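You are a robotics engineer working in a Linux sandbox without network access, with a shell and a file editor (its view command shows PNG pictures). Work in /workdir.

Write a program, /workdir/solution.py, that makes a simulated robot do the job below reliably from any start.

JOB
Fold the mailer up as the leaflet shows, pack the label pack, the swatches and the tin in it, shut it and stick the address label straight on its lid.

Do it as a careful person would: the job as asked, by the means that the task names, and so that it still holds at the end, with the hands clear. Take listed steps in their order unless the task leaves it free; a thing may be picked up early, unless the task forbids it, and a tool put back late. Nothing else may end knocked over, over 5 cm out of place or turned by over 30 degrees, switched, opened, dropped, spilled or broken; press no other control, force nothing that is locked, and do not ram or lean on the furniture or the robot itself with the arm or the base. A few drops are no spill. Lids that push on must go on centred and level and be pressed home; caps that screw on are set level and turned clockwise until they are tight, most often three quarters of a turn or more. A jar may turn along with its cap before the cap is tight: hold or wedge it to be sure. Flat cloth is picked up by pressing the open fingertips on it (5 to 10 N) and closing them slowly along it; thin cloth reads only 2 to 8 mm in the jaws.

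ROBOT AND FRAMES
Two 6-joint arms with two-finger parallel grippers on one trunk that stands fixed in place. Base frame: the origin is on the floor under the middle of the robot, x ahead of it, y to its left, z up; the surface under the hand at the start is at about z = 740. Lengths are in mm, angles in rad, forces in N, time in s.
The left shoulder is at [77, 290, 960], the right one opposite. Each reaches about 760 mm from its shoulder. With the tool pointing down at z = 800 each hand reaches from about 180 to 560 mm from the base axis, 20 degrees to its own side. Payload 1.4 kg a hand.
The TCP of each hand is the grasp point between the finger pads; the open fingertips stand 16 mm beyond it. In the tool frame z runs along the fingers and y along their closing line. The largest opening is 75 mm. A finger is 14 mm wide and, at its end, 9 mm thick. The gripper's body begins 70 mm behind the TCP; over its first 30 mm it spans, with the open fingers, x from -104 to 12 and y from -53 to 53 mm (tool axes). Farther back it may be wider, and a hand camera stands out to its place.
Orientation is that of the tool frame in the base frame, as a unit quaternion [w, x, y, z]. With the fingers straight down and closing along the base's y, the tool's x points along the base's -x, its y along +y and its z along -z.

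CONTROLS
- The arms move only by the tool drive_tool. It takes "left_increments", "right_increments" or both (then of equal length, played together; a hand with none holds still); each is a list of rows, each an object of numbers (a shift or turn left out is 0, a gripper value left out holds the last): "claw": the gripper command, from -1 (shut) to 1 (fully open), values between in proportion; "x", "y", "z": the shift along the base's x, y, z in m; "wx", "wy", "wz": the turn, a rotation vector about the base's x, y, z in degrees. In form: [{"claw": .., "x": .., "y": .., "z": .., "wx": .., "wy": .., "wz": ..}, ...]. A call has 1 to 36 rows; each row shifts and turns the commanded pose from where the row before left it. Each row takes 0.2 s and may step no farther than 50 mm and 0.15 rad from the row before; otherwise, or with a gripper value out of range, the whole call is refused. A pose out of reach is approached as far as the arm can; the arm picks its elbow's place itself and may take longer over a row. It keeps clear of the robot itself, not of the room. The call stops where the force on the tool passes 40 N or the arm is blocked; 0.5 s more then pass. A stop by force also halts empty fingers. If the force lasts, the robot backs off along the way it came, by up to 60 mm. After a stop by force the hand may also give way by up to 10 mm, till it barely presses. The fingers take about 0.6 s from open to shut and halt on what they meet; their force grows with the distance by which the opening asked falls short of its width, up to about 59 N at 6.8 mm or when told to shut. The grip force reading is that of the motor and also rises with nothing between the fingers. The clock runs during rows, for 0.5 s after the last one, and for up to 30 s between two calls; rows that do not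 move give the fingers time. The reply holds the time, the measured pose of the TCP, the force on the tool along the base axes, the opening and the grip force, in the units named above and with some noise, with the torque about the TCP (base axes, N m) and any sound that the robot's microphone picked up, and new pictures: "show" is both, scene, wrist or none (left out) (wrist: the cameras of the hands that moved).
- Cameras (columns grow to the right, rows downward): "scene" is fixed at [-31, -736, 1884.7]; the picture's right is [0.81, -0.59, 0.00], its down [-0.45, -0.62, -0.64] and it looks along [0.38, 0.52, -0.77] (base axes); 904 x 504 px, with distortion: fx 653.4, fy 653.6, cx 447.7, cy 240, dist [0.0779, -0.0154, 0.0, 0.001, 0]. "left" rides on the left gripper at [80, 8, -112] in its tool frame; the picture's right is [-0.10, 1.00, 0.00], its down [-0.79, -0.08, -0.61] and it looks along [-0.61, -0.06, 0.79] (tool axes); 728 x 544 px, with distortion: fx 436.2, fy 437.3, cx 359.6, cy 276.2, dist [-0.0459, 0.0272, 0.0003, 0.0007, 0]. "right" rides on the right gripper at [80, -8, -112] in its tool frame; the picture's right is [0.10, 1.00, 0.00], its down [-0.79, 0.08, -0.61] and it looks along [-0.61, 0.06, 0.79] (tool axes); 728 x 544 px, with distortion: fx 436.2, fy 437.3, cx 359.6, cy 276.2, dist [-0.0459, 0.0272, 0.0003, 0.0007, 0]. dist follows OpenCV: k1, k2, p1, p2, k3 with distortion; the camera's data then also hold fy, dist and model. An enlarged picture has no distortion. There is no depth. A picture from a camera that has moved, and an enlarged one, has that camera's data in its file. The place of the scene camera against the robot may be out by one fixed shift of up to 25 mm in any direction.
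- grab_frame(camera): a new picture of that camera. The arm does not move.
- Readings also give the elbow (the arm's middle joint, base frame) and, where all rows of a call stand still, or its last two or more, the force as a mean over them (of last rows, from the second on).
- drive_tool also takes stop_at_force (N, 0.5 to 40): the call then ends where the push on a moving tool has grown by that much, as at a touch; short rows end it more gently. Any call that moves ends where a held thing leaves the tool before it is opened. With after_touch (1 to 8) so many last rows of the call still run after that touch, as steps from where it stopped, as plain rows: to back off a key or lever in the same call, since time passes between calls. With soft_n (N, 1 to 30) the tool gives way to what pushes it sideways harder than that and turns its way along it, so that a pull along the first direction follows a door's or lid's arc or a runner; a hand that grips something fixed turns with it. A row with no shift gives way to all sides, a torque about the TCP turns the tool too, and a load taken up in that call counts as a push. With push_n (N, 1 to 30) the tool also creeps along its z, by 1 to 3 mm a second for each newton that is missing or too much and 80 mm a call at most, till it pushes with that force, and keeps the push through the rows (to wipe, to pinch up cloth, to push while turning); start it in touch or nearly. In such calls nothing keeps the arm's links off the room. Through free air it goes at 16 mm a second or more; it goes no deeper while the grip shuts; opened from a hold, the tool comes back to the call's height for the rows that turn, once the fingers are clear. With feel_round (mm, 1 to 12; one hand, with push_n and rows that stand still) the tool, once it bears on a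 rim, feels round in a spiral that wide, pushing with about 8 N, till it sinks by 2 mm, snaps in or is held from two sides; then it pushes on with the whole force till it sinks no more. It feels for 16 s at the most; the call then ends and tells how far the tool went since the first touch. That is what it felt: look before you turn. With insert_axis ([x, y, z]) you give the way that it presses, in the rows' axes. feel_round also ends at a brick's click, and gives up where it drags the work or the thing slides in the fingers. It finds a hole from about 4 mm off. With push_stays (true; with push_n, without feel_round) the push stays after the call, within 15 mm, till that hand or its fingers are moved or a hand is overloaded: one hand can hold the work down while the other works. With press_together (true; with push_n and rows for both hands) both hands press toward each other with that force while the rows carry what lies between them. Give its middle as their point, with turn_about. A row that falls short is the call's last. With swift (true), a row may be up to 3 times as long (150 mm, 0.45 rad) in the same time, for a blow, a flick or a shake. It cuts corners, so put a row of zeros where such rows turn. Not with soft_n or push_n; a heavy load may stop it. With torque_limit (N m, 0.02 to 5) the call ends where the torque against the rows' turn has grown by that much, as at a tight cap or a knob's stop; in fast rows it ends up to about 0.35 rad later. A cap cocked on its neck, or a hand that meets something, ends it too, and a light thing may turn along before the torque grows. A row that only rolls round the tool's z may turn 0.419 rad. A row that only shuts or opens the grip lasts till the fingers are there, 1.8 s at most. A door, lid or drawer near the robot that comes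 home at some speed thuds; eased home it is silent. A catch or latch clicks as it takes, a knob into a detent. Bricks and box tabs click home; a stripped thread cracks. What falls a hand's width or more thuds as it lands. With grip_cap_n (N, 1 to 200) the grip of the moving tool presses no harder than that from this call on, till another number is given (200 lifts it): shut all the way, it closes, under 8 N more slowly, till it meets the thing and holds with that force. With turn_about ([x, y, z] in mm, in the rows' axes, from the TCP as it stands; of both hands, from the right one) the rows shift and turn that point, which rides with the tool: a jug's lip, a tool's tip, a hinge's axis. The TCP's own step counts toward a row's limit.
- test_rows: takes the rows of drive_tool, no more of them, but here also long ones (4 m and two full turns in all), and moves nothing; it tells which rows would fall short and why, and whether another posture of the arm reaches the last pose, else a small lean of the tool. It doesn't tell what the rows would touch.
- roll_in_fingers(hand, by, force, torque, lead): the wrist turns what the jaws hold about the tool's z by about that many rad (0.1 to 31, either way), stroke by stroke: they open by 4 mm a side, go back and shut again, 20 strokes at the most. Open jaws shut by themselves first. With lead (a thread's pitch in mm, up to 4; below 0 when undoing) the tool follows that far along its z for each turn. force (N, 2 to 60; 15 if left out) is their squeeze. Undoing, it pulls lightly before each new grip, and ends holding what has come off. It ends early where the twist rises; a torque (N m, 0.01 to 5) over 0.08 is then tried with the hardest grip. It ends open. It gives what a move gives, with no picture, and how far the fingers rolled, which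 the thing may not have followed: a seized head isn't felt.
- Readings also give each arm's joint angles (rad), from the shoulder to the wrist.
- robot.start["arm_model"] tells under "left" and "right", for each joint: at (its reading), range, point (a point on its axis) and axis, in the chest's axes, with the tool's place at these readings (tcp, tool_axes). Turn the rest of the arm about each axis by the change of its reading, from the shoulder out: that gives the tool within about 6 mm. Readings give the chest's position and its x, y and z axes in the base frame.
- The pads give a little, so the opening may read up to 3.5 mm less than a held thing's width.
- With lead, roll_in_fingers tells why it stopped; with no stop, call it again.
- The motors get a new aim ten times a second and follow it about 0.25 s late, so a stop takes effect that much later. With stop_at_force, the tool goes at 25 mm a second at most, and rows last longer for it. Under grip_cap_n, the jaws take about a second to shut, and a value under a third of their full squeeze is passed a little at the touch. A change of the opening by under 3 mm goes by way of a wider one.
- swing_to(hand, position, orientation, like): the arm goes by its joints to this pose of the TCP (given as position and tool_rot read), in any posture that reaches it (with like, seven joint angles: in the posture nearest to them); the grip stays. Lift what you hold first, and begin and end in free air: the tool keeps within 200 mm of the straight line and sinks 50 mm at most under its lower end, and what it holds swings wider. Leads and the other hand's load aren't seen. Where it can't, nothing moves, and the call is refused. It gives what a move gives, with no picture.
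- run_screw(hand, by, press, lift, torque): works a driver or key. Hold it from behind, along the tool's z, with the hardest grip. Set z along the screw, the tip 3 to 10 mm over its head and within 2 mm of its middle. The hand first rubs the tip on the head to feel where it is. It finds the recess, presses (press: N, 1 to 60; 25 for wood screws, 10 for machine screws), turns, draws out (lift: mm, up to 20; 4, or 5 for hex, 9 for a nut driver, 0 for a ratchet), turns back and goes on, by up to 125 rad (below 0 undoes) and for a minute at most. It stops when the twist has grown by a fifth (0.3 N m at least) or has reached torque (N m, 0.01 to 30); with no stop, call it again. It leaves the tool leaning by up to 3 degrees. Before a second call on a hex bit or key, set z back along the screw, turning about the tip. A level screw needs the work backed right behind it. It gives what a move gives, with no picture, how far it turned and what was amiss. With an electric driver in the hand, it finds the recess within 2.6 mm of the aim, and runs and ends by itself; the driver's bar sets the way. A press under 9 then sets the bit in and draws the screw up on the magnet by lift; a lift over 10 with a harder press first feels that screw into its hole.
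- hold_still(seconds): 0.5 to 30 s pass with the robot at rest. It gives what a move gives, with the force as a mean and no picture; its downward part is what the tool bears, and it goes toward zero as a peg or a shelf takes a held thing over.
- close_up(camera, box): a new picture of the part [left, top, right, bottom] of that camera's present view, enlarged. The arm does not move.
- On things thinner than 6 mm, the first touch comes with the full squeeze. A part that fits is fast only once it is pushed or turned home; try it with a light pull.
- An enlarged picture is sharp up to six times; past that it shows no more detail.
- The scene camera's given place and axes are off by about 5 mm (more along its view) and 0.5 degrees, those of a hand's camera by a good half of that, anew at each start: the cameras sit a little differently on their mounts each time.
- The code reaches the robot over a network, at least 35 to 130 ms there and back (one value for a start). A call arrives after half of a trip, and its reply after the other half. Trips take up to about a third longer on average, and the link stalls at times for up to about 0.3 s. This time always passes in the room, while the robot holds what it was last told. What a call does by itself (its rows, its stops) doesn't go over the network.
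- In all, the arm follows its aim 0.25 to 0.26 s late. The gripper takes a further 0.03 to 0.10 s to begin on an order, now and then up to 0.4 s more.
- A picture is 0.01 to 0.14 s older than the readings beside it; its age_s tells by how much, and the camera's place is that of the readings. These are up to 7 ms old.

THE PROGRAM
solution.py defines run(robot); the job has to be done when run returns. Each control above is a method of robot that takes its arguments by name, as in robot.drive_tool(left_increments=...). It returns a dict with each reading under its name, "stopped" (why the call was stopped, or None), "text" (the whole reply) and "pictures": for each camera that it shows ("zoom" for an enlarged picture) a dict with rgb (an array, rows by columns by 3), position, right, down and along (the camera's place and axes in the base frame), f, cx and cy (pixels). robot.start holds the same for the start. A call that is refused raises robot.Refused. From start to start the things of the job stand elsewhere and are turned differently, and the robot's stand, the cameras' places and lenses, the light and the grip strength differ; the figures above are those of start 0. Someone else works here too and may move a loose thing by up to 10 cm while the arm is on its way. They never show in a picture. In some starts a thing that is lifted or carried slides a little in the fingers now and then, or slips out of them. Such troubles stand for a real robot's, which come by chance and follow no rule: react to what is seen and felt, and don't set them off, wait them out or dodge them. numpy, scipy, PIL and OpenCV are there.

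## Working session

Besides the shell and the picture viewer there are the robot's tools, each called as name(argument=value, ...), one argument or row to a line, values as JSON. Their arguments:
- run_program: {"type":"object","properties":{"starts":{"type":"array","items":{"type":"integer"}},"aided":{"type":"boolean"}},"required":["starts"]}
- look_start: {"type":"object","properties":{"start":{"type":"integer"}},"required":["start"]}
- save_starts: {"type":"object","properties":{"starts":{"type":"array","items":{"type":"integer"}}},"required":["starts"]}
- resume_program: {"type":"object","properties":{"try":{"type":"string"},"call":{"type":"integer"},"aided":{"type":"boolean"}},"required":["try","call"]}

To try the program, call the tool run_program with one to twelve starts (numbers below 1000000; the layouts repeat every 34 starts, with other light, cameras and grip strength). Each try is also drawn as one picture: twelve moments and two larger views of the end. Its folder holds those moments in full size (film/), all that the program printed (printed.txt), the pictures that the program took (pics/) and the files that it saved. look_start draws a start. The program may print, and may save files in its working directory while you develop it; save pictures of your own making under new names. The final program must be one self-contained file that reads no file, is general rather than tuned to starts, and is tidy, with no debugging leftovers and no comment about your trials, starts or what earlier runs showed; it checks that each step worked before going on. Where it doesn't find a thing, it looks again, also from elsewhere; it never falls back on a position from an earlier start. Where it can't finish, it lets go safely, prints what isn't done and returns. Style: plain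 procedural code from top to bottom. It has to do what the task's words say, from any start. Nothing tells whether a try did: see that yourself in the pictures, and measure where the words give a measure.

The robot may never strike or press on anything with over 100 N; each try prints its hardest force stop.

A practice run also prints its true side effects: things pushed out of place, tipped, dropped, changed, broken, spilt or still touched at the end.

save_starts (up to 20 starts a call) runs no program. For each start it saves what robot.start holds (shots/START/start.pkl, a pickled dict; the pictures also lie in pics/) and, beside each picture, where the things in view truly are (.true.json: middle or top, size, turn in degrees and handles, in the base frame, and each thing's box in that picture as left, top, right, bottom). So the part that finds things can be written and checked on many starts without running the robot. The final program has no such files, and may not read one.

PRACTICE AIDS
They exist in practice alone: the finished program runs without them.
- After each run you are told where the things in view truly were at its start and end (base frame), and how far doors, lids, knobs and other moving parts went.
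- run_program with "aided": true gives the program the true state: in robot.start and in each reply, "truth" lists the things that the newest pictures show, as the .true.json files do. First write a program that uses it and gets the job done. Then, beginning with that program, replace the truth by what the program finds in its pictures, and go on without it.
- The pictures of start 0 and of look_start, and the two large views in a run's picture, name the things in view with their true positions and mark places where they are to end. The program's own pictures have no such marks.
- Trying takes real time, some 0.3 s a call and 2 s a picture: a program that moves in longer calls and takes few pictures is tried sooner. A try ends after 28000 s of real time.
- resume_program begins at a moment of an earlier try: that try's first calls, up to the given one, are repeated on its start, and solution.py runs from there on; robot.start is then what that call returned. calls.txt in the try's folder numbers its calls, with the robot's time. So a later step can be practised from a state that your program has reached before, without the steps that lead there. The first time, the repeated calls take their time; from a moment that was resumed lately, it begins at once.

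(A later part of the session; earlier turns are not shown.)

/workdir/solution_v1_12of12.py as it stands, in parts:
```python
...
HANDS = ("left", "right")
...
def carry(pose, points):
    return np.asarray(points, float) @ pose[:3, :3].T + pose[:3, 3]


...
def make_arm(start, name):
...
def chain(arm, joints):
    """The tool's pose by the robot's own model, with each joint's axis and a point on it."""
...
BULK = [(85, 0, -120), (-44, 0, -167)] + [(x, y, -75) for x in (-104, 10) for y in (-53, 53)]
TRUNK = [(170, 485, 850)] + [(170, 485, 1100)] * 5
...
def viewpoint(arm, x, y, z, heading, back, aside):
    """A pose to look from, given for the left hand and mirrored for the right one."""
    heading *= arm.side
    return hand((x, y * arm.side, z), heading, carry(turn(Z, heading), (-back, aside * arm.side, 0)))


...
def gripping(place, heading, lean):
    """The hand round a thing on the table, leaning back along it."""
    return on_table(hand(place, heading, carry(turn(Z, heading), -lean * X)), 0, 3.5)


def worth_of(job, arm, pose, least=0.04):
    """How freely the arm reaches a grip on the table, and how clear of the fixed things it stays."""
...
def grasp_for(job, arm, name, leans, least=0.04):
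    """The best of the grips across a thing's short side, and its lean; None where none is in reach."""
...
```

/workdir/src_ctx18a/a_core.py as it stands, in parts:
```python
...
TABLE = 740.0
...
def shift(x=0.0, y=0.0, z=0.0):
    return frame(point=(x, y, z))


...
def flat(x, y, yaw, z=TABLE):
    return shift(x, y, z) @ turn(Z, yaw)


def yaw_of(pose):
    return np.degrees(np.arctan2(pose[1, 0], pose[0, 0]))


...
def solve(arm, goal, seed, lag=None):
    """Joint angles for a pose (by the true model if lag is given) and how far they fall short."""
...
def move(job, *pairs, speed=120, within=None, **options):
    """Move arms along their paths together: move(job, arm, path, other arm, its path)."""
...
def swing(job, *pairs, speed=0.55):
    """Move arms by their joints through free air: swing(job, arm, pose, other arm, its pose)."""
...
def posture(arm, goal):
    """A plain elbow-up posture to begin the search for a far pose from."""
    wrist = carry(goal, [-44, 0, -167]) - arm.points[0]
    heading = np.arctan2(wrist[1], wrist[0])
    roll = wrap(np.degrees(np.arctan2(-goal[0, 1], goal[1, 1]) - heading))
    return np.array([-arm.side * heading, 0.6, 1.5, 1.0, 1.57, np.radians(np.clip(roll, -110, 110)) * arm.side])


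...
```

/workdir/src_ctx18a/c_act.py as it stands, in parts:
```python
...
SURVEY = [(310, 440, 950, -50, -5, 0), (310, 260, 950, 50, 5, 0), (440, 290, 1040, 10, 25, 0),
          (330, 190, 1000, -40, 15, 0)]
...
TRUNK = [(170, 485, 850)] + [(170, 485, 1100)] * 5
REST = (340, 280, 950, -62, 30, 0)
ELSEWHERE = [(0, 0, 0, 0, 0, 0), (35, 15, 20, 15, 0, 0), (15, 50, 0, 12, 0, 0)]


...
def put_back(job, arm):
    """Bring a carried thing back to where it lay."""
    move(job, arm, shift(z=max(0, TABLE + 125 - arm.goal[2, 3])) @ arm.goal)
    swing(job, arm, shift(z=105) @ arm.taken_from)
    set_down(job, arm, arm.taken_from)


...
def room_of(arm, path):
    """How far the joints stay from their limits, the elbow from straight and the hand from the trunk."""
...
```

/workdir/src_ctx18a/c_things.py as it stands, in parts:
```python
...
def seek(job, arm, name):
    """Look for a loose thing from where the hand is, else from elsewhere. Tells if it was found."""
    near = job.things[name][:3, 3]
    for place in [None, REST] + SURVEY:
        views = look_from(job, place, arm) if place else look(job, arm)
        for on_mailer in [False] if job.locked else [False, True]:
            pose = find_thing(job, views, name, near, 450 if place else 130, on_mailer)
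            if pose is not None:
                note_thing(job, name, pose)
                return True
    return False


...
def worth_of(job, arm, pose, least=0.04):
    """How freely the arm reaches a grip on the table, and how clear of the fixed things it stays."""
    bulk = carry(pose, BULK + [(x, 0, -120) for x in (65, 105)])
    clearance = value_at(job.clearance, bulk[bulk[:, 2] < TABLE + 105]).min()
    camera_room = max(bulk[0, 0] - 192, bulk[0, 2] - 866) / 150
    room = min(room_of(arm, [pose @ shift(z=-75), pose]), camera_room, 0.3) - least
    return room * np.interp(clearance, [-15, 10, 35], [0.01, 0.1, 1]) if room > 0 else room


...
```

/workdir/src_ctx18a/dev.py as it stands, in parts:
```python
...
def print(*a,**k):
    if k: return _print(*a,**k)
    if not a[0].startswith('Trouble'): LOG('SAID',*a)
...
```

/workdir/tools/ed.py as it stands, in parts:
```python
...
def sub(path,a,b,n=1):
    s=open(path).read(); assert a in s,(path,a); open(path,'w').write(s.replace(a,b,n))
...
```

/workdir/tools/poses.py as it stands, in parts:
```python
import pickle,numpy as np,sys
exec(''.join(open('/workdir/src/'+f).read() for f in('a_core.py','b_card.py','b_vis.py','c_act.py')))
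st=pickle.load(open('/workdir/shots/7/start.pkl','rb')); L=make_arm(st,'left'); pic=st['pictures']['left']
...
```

```bash
cd /workdir/src; python3 - <<'E'
exec(open('/workdir/tools/ed.py').read())
sub('c_act.py','''REST = (340, 280, 950, -62, 30, 0)
''','''REST = (340, 280, 950, -62, 30, 0)
SEARCH = [REST, (320, 340, 950, -50, 12, 0), (280, 410, 950, -20, 0, 0), (280, 340, 950, 70, 25, 0)] + SURVEY
''')
sub('c_things.py','for place in [None, REST] + SURVEY:','for place in [None] + SEARCH:')
sub('c_act.py','''    move(job, arm, shift(z=max(0, TABLE + 125 - arm.goal[2, 3])) @ arm.goal)
    swing(job, arm, shift(z=105) @ arm.taken_from)
''','''    if np.linalg.norm((arm.goal - arm.taken_from)[:2, 3]) > 25:
        move(job, arm, shift(z=max(0, TABLE + 125 - arm.goal[2, 3])) @ arm.goal)
        swing(job, arm, shift(z=105) @ arm.taken_from)
''')
sub('c_things.py','''    room = min(room_of(arm, [pose @ shift(z=-75), pose]), camera_room, 0.3) - least
''','''    lifted_room = room_of(arm, [shift(z=105) @ pose]) + 0.3
    room = min(room_of(arm, [pose @ shift(z=-75), pose]), camera_room, lifted_room, 0.3) - least
''')
E
cd ..; grep -n "def take_over" -A18 src/a_core.py; grep -n "^def move" -A45 src/a_core.py; ./mk; python3 -W ignore tools/park_check.py '09[5-9]*' '100*' '101*' 2>&1 | tail -40
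```

```text
186:def take_over(job, arm, reset=True):
187-    if reset:
188-        reset_command(job, arm)
189-    arm.aim, arm.goal, arm.push, arm.touch = arm.command.copy(), arm.pose, np.zeros(3), TIP * Z
190-
191-
192-def point(pose, opening=None, push=(0, 0, 0), speed=None):
193-    """A waypoint: the tool's pose, the opening, the force to press with and the speed to it."""
194-    return SimpleNamespace(pose=pose, opening=opening, push=np.asarray(push, float), speed=speed)
195-
196-
197-def as_point(way):
198-    return way if isinstance(way, SimpleNamespace) else point(way)
199-
200-
201-def plan_steps(arms, paths, speed):
202-    """Cut the arms' paths into rows of equal number: (pose, opening, push) for each."""
203-    states = [(arm.goal, arm.opening, arm.push) for arm in arms]
204-    steps = [[] for _ in arms]
296:def move(job, *pairs, speed=120, within=None, **options):
297-    """Move arms along their paths together: move(job, arm, path, other arm, its path)."""
298-    arms = pairs[0::2]
299-    paths = [path if isinstance(path, list) else [path] for path in pairs[1::2]]
300-    steps = plan_steps(arms, paths, speed)
301-    send(job, arms, [joint_commands(arm, own) for arm, own in zip(arms, steps)], **options)
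302-    for _ in range(4 if within else 0):
303-        off = [arm for arm in arms if not arm.push.any() and np.linalg.norm(arm.force) < 7
304-               and np.linalg.norm(carry(arm.goal, TIP * Z) - carry(arm.pose, TIP * Z)) > within]
305-        if not off:
306-            break
307-        send(job, off, [[(trim(arm), arm.opening)] for arm in off])
308-
309-
310-def trim(arm):
311-    """A command that takes up what the joints still lack."""
312-    lack = arm.aim - arm.joints
313-    needed = np.abs(lack) > np.array([0.0012, 0.0012, 0.0015, 0.0025, 0.003, 0.006])
314-    onward = np.sign(lack) * arm.lag > 0.9
315-    band = np.where(lack > 0, FRICTION[1], FRICTION[0])
316-    command = np.where(onward, arm.command + lack, arm.aim + np.sign(lack) * band * 0.8)
317-    arm.lag = np.where(needed, np.sign(lack), arm.lag)
318-    arm.aim = solve(arm, arm.goal, arm.aim, arm.lag)[0]
319-    return np.clip(np.where(needed, command, 0.8 * arm.command + 0.2 * arm.joints), *arm.limits.T)
320-
321-
322-def swing(job, *pairs, speed=0.55):
323-    """Move arms by their joints through free air: swing(job, arm, pose, other arm, its pose)."""
324-    arms, goals = pairs[0::2], pairs[1::2]
325-    ends = [solve(arm, goal, posture(arm, goal), arm.lag)[0] for arm, goal in zip(arms, goals)]
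326-    count = max(int(np.abs(end - arm.aim).max() / (0.2 * speed)) + 1 for arm, end in zip(arms, ends))
327-    paths = [[true_pose(arm, arm.aim + (end - arm.aim) * k / count, arm.lag) for k in range(1, count)] + [goal]
328-             for arm, end, goal in zip(arms, ends, goals)]
329-    move(job, *(item for pair in zip(arms, paths) for item in pair), speed=400)
330-
331-
332-def posture(arm, goal):
333-    """A plain elbow-up posture to begin the search for a far pose from."""
334-    wrist = carry(goal, [-44, 0, -167]) - arm.points[0]
335-    heading = np.arctan2(wrist[1], wrist[0])
336-    roll = wrap(np.degrees(np.arctan2(-goal[0, 1], goal[1, 1]) - heading))
337-    return np.array([-arm.side * heading, 0.6, 1.5, 1.0, 1.57, np.radians(np.clip(roll, -110, 110)) * arm.side])
338-
339-
340-def hand(place, heading=0.0, lean=(0, 0, 0), grip=(0, 0, TIP)):
341-    """The tool's pose with its point `grip` at `place`. The fingers point down, the camera looks
01_136 | lab l0 [512 300] h0 w0.21 
98_69 | lab l28 [512 284] h-2 w0.26  | swa l0 [336 296] h-37 w0.26 [1, 0, 1, 1]
00_36 | swa l0 [440 360] h-43 w0.20 
01_139 | lab l0 [512 264] h65 w0.12  | tin l0 [ 332 -428] h-77 w0.26 
99_38 | swa l0 [332 424] h49 w0.26 
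01_141 | lab l0 [336 340] h44 w0.26  | swa l0 [512 340] h5 w0.19 
99_108 | swa draw [641. 207.] | swa l45 [512 300] h0 w0.26  | tin l0 [ 336 -364] h-13 w0.26 
96_41 | lab l0 [412 284] h-55 w0.19  | tin l0 [ 332 -428] h-25 w0.26 
00_42
98_77 | lab l0 [508 364] h8 w0.20  | tin l0 [ 512 -272] h16 w0.19 
00_78 | lab l15 [512 308] h1 w0.26  | swa l0 [340 292] h34 w0.26 [0, 1, 1, 1] | tin l15 [ 352 -372] h-14 w0.26 
00_45 | lab l0 [400 332] h5 w0.26 
99_46 | lab l0 [512 332] h4 w0.20  | swa l0 [368 332] h6 w0.26 
01_149 | lab l0 [344 364] h37 w0.26  | tin l15 [ 336 -332] h63 w0.26 
01_150 | swa l0 [344 324] h41 w0.26 
99_49 | lab l0 [496 300] h0 w0.26  | swa l0 [356 304] h25 w0.26  | tin l45 [ 496 -356] h-77 w0.26 
01_152 | swa l0 [512 332] h4 w0.20  | tin l38 [ 348 -312] h68 w0.22 
01_153 | swa l0 [512 328] h4 w0.20  | tin l0 [ 376 -368] h-12 w0.26 
96_52 | swa l0 [332 348] h46 w0.26 
96_53 | swa l0 [448 332] h5 w0.26  | tin l0 [ 512 -352] h5 w0.19 
01_156 | tin l45 [ 352 -276] h75 w0.19 
98_55 | swa l0 [512 316] h14 w0.20 
99_56 | lab l0 [512 332] h4 w0.20  | swa l0 [384 332] h6 w0.26  | tin l15 [ 396 -400] h53 w0.26 
96_57 | swa l0 [344 312] h38 w0.26 
96_58 | swa l0 [476 308] h1 w0.26 
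00_59 | lab l15 [512 332] h4 w0.26  | swa l38 [396 332] h17 w0.21  | tin l0 [ 464 -368] h-10 w0.26 
00_60 | tin l0 [ 336 -336] h-7 w0.26 
96_61 | lab l0 [352 356] h23 w0.26 [0, 1, 1, 1] | tin l28 [ 396 -364] h41 w0.26 
96_62 | swa l0 [336 324] h41 w0.26 
96_63
99_132 | lab l0 [332 512] h50 w0.26  | swa l0 [432 436] h20 w0.26 
97_65 | tin l0 [ 512 -332] h-4 w0.19 
96_66 | lab l45 [348 324] h57 w0.26  | tin l0 [ 396 -372] h-12 w0.26 
98_67 | lab l0 [512 332] h74 w0.26  | swa l0 [376 328] h5 w0.26  | tin l0 [ 332 -404] h-21 w0.26 
```

```bash
cd /workdir; cat > /tmp/c3.py <<'E'
exec(open('/workdir/tools/views.py').read())
job=SimpleNamespace(**pickle.load(open('/workdir/runs/096_start66/job.pkl','rb'))); arm=job.arms[0]
print(job.things['label pack'][:3,3],yaw_of(job.things['label pack']))
for x,y,h in ((*job.things['label pack'][:2,3],yaw_of(job.things['label pack'])),(590,311,73),(599,311,73),(608,311,73),(615,311,73)):
    job.things['label pack']=flat(x,y,h)
    o=f'{x:.0f} {y:.0f}'
    for lean in (28,38,45):
        p=gripping(np.array([x,y,TABLE]),h,lean)
        o+=f' | l{lean} '+' '.join(f'{room_of(arm,[q]):.2f}' for q in (p,p@shift(z=-75),shift(z=60)@p,shift(z=105)@p))+f' w{worth_of(job,arm,p):.2f}'
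    print(o, grasp_for(job,arm,'label pack',(0,15,28,38,45))[1], (shift(z=100)@p)[:3,3])
print(arm.limits)
p=gripping(np.array([599,311,TABLE]),73,45)
for z in (0,30,60,80,100): print(z,np.round(solve(arm,shift(z=z)@p,posture(arm,p))[0]*100),solve(arm,shift(z=z)@p,posture(arm,p))[1])
E
python3 -W ignore /tmp/c3.py; cat runs/102_start202/pics/065_left.json | head -c 300; grep -n "^def solve" -A22 src/a_core.py
```

```text
[611.4 282.  740. ] 68.49298617709793
611 282 | l28 -0.07 -0.19 -0.72 -0.82 w-0.56 | l38 0.11 0.03 -0.02 -0.71 w-0.45 | l45 0.18 0.09 0.09 -0.10 w0.05 45 [607.3 271.5 859.8]
590 311 | l28 0.24 0.17 0.13 -0.08 w0.13 | l38 0.33 0.26 0.25 0.10 w0.22 | l45 0.37 0.28 0.30 0.18 w0.24 45 [586.7 300.2 859.8]
599 311 | l28 0.12 0.03 -0.03 -0.73 w-0.47 | l38 0.23 0.14 0.13 -0.06 w0.10 | l45 0.28 0.17 0.20 0.06 w0.13 45 [595.7 300.2 859.8]
608 311 | l28 -0.04 -0.18 -0.39 -0.81 w-0.55 | l38 0.11 0.00 -0.02 -0.71 w-0.45 | l45 0.17 0.04 0.07 -0.13 w0.00 45 [604.7 300.2 859.8]
615 311 | l28 -0.25 -0.82 -0.78 -0.85 w-0.86 | l38 -0.01 -0.16 -0.21 -0.79 w-0.53 | l45 0.06 -0.09 -0.06 -0.72 w-0.46 None [611.7 300.2 859.8]
[[-2.6  3. ]
 [-1.5  2.1]
 [ 0.   3.1]
 [-1.5  1.5]
 [ 0.   3.1]
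 [-2.1  2.1]]
0 [ 16. 120.  91.  90. 235. 138.] 0.0043789292152629
30 [ 16. 115.  88.  97. 235. 138.] 0.0027742742339365322
60 [ 16. 112.  83. 106. 235. 138.] 0.0025426004132242806
80 [ 16. 110.  78. 112. 235. 138.] 0.00328128964181528
100 [ 16. 110.  71. 120. 235. 138.] 0.0061873394541080646
{"position": [515.7, 126.0, 833.6], "right": [-0.8844, 0.4274, 0.1876], "down": [0.2253, 0.0393, 0.9735], "along": [0.4088, 0.9032, -0.1311], "f": 436.2, "cx": 359.6, "cy": 276.2, "fy": 437.3, "dist": [-0.0459, 0.0272, 0.0003, 0.0007, 0], "model": "radial", "age_s": 0.041}151:def solve(arm, goal, seed, lag=None):
152-    """Joint angles for a pose (by the true model if lag is given) and how far they fall short."""
153-    scale = np.array([1, 1, 1, 200, 200, 200.0])
154-    joints = np.array(seed, float)
155-    for _ in range(40):
156-        links = chain(arm, joints)
157-        miss = difference(goal, links[0] if lag is None else true_pose(arm, joints, lag)) * scale
158-        if np.abs(miss).max() < 0.05:
159-            break
160-        slope = jacobian(*links) * scale[:, None]
161-        step = np.linalg.solve(slope.T @ slope + 9 * np.eye(6), slope.T @ miss)
162-        joints = np.clip(joints + step * min(1, 0.4 / (np.abs(step).max() + 1e-9)), *arm.limits.T)
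163-    return joints, np.linalg.norm(miss)
164-
165-
166-def take_readings(job, reply):
167-    job.clicks += reply["text"].count("click")
168-    for arm in job.arms:
169-        if arm.name + "_position" in reply:
170-            arm.joints = solve(arm, read_pose(reply, arm.name),
171-                               np.array(reply[arm.name + "_joint angles"])[JOINTS])[0]
172-            arm.width = reply[arm.name + "_width"]
173-            arm.force = np.array(reply[arm.name + "_wrist_force"])
```

```bash
cd /workdir; python3 -W ignore tools/park_check.py '09[5-9]*' '100*' '101*' > /tmp/p0.txt 2>&1; sed -i 's/room_of(arm, \[shift(z=105) @ pose\]) + 0.3/room_of(arm, [shift(z=105) @ pose]) + 0.12/' src/c_things.py; python3 -W ignore tools/park_check.py '09[5-9]*' '100*' '101*' > /tmp/p1.txt 2>&1; diff /tmp/p0.txt /tmp/p1.txt
```

```text
28c28
< 96_61 | lab l0 [352 356] h23 w0.26 [0, 1, 1, 1] | tin l28 [ 396 -364] h41 w0.26 
---
> 96_61 | lab l0 [352 356] h23 w0.26 [0, 1, 1, 1] | tin l38 [ 396 -364] h41 w0.26 
33c33
< 96_66 | lab l45 [348 324] h57 w0.26  | tin l0 [ 396 -372] h-12 w0.26 
---
> 96_66 | lab draw [611. 282.] | lab l45 [348 324] h57 w0.26  | tin l0 [ 396 -372] h-12 w0.26 
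```

```bash
cd /workdir; ./mk; ./dr 22 16; cat > /tmp/c4.py <<'E'
exec(open('/workdir/tools/views.py').read())
st=pickle.load(open('/workdir/shots/22/start.pkl','rb'))
for n in HANDS:
    arm=make_arm(st,n)
    P=[viewpoint(arm,*p) for p in SEARCH+[REST]]
    Q=[solve(arm,p,posture(arm,p)) for p in P]
    for (a,sa),(b,sb) in zip(Q,Q[1:]):
        T=[chain(arm,a+(b-a)*k)[0] for k in np.linspace(0,1,15)]
        B=np.array([carry(t,BULK+[(0,0,16)]) for t in T])
        print(n,round(sb,2),'zmin',B[...,2].min().round(),'xmin',B[...,0].min().round(),'xmax',B[...,0].max().round(),'|y|min',np.abs(B[...,1]).min().round(),'trunk',(np.abs(B)-TRUNK).max(2).min().round())
E
python3 -W ignore /tmp/c4.py; ./mk final; awk 'length>120' solution.py | wc -l; python3 tools/unused.py; grep -n '#' solution.py; grep -n -i -E 'trial|start [0-9]|earlier|debug|layout|practice|run [0-9]' solution.py; diff solution_v1_12of12.py solution.py
```

```text
# 22
# 16
[22 33s] !! _fm/fold_mailer/park/set_down hands 482  table 31 FEEDER right 9
0
unused local rows_for own
attrs never read set()
10:# Lengths are in mm and forces in N. Angles given by hand are in degrees.
25:# ---------------------------------------------------------------- geometry
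84:# ---------------------------------------------------------------- arms
349:# ---------------------------------------------------------------- the mailer
408:# ---------------------------------------------------------------- pictures
535:# ---------------------------------------------------------------- the blank
537:# Half of the outline. The mailer's x runs along its long side, its y toward the lid.
696:# ---------------------------------------------------------------- the loose things
785:# ---------------------------------------------------------------- the room on the table
809:# ---------------------------------------------------------------- how the mailer stands
979:# ---------------------------------------------------------------- holding and folding
1168:# ---------------------------------------------------------------- where to work
1261:# ---------------------------------------------------------------- the things to pack
1435:# ---------------------------------------------------------------- folding
1809:# ---------------------------------------------------------------- shutting the lid
1968:# ---------------------------------------------------------------- the address label
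2154:# ---------------------------------------------------------------- the job
899:            trials = [box @ change for size in (-step, step) for change in (
901:            scores = [overlap(views, trial, angles) for trial in trials]
904:            box, best = trials[int(np.argmax(scores))], max(scores)
952:            trials = np.r_[angles[name], guess[name], np.arange(*limits, step)]
953:            scores = np.array([measure(views, box, {**angles, name: angle}) for angle in trials])
954:            angles[name] = trials[np.argmax(scores - np.abs(trials - guess[name]) / 15)]
987a988
> SEARCH = [REST, (320, 340, 950, -50, 12, 0), (280, 410, 950, -20, 0, 0), (280, 340, 950, 70, 25, 0)] + SURVEY
1042,1043c1043,1045
<     move(job, arm, shift(z=max(0, TABLE + 125 - arm.goal[2, 3])) @ arm.goal)
<     swing(job, arm, shift(z=105) @ arm.taken_from)
---
>     if np.linalg.norm((arm.goal - arm.taken_from)[:2, 3]) > 25:
>         move(job, arm, shift(z=max(0, TABLE + 125 - arm.goal[2, 3])) @ arm.goal)
>         swing(job, arm, shift(z=105) @ arm.taken_from)
1274c1276
<     for place in [None, REST] + SURVEY:
---
>     for place in [None] + SEARCH:
1294c1296,1297
<     room = min(room_of(arm, [pose @ shift(z=-75), pose]), camera_room, 0.3) - least
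---
>     lifted_room = room_of(arm, [shift(z=105) @ pose]) + 0.12
>     room = min(room_of(arm, [pose @ shift(z=-75), pose]), camera_room, lifted_room, 0.3) - leastTraceback (most recent call last):
  File "/tmp/c4.py", line 10, in <module>
    print(n,round(sb,2),'zmin',B[...,2].min().round(),'xmin',B[...,0].min().round(),'xmax',B[...,0].max().round(),'|y|min',np.abs(B[...,1]).min().round(),'trunk',(np.abs(B)-TRUNK).max(2).min().round())
                                                                                                                                                                   ~~~~~~~~~^~~~~~
ValueError: operands could not be broadcast together with shapes (15,7,3) (6,3) 
```

```bash
cd /workdir; sed -i 's/(np.abs(B)-TRUNK)/(np.abs(B[:,:6])-TRUNK)/' /tmp/c4.py; python3 -W ignore /tmp/c4.py; grep -n "trial" src/[a-w]_*.py; grep -n "TRUNK =" src/*.py; grep -n "def parking_spot" -A22 src/c_plan.py; sed -n 1,200p /tmp/dry16/log.txt | grep -n -i -E "park|!!" | head; cat > /tmp/c5.py <<'E'
exec(open('/workdir/tools/views.py').read())
job=SimpleNamespace(**pickle.load(open('/workdir/v/job16.pkl','rb'))); arm=job.arms[1]
print({k:(v[:3,3].round(),round(yaw_of(v))) for k,v in job.things.items()})
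E
python3 -W ignore /tmp/c5.py
```

```text
left 0.0 zmin 948.0 xmin 248.0 xmax 414.0 |y|min 216.0 trunk 91.0
left 0.05 zmin 949.0 xmin 200.0 xmax 414.0 |y|min 242.0 trunk 82.0
left 0.02 zmin 950.0 xmin 181.0 xmax 396.0 |y|min 214.0 trunk 43.0
left 0.01 zmin 950.0 xmin 185.0 xmax 422.0 |y|min 214.0 trunk 44.0
left 0.0 zmin 950.0 xmin 215.0 xmax 424.0 |y|min 186.0 trunk 88.0
left 0.0 zmin 950.0 xmin 248.0 xmax 504.0 |y|min 186.0 trunk 88.0
left 0.0 zmin 1000.0 xmin 240.0 xmax 504.0 |y|min 100.0 trunk 100.0
left 0.0 zmin 950.0 xmin 240.0 xmax 426.0 |y|min 100.0 trunk 98.0
right 0.0 zmin 948.0 xmin 248.0 xmax 414.0 |y|min 216.0 trunk 91.0
right 0.05 zmin 949.0 xmin 200.0 xmax 414.0 |y|min 242.0 trunk 82.0
right 0.02 zmin 950.0 xmin 181.0 xmax 396.0 |y|min 214.0 trunk 43.0
right 0.01 zmin 950.0 xmin 185.0 xmax 422.0 |y|min 214.0 trunk 44.0
right 0.0 zmin 950.0 xmin 215.0 xmax 424.0 |y|min 186.0 trunk 88.0
right 0.0 zmin 950.0 xmin 248.0 xmax 504.0 |y|min 186.0 trunk 88.0
right 0.0 zmin 1000.0 xmin 240.0 xmax 504.0 |y|min 100.0 trunk 100.0
right 0.0 zmin 950.0 xmin 240.0 xmax 426.0 |y|min 100.0 trunk 98.0
src/b_x_state.py:93:            trials = [box @ change for size in (-step, step) for change in (
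src/b_x_state.py:95:            scores = [overlap(views, trial, angles) for trial in trials]
src/b_x_state.py:98:            box, best = trials[int(np.argmax(scores))], max(scores)
src/b_x_state.py:146:            trials = np.r_[angles[name], guess[name], np.arange(*limits, step)]
src/b_x_state.py:147:            scores = np.array([measure(views, box, {**angles, name: angle}) for angle in trials])
src/b_x_state.py:148:            angles[name] = trials[np.argmax(scores - np.abs(trials - guess[name]) / 15)]
src/c_act.py:8:TRUNK = [(170, 485, 850)] + [(170, 485, 1100)] * 5
82:def parking_spot(job, arm, name):
83-    """A place on the table within easy reach, away from the mailer's way and from the other things."""
84-    plan = floor_plan(STEP)
85-    reach = np.linalg.norm(plan[..., :2] - arm.points[0][:2], axis=-1)
86-    others = np.min([np.linalg.norm(plan - job.things[other][:3, 3], axis=-1) for other in PACKED if other != name], 0)
87-    room = np.minimum.reduce([job.swept - 45, job.clearance - 75, others - 85, np.full(reach.shape, 40)])
88-    allowed = ((abs(reach - 365) < 90) & (plan[..., 0] > max(330, job.edge + 50)) & (plan[..., 1] * arm.side > 0)
89-               & (plan[..., 1] > job.sides[0]) & (plan[..., 1] < job.sides[1]))
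90-    worth = room - np.linalg.norm(plan - job.things[name][:3, 3], axis=-1) / 40
91-    return plan[allowed][np.argmax(worth[allowed])]
92-
93-
1:[10 13s] park swatches [427.2 268.3] [512. 332.] 0
2:[20 29s] park tin [ 673.2 -337.8] [ 348. -312.] 38
3:[22 33s] !! _fm/fold_mailer/park/set_down hands 482  table 31 FEEDER right 9
{'label pack': (array([632., 234., 740.]), 166), 'swatches': (array([427., 268., 740.]), 84), 'tin': (array([ 673., -338.,  740.]), 91), 'address label': (array([ 442., -423.,  815.]), -75)}
```

```bash
cd /workdir; sed -i 's/\btrials\b/choices/g; s/\btrial\b/choice/g' src/b_x_state.py; sed -n 86,100p src/b_x_state.py; sed -n 140,150p src/b_x_state.py; ./mk; ./dr 22 29; ./mk final; awk 'length>120' solution.py | wc -l; python3 -c "import ast;ast.parse(open('solution.py').read())"; grep -c -E 'LOG|MARK|CHECK' solution.py; cp -r src src_ctx18b; cp solution.py solution_v2.py
```

```text
def search_pose(views, box, angles, steps):
    """Shift and turn the mailer in ever smaller steps for as long as it covers more of the card."""
    best = overlap(views, box, angles)
    for step in steps:
        for _ in range(8):
            choices = [box @ change for size in (-step, step) for change in (
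                shift(x=size), shift(y=size), turn(Z, size / 2.5), turn(Z, size / 2.5, 120 * Y))]
            scores = [overlap(views, choice, angles) for choice in choices]
            if max(scores) <= best:
                break
            box, best = choices[int(np.argmax(scores))], max(scores)
    return box

def fit_from(views, box, guess, changed):
    angles, spreads = dict(guess), dict.fromkeys(changed, 15.0)

    def scan(measure, step):
        for name in sorted(changed, key=FOLDS.index):
            limits = -60 if "front ear" in name else -10, 101 if name == "lid" else 125
            choices = np.r_[angles[name], guess[name], np.arange(*limits, step)]
            scores = np.array([measure(views, box, {**angles, name: angle}) for angle in choices])
            angles[name] = choices[np.argmax(scores - np.abs(choices - guess[name]) / 15)]

    for steps in ((32, 16, 8), (8, 4, 2)):
# 22
# 29
0
0
```

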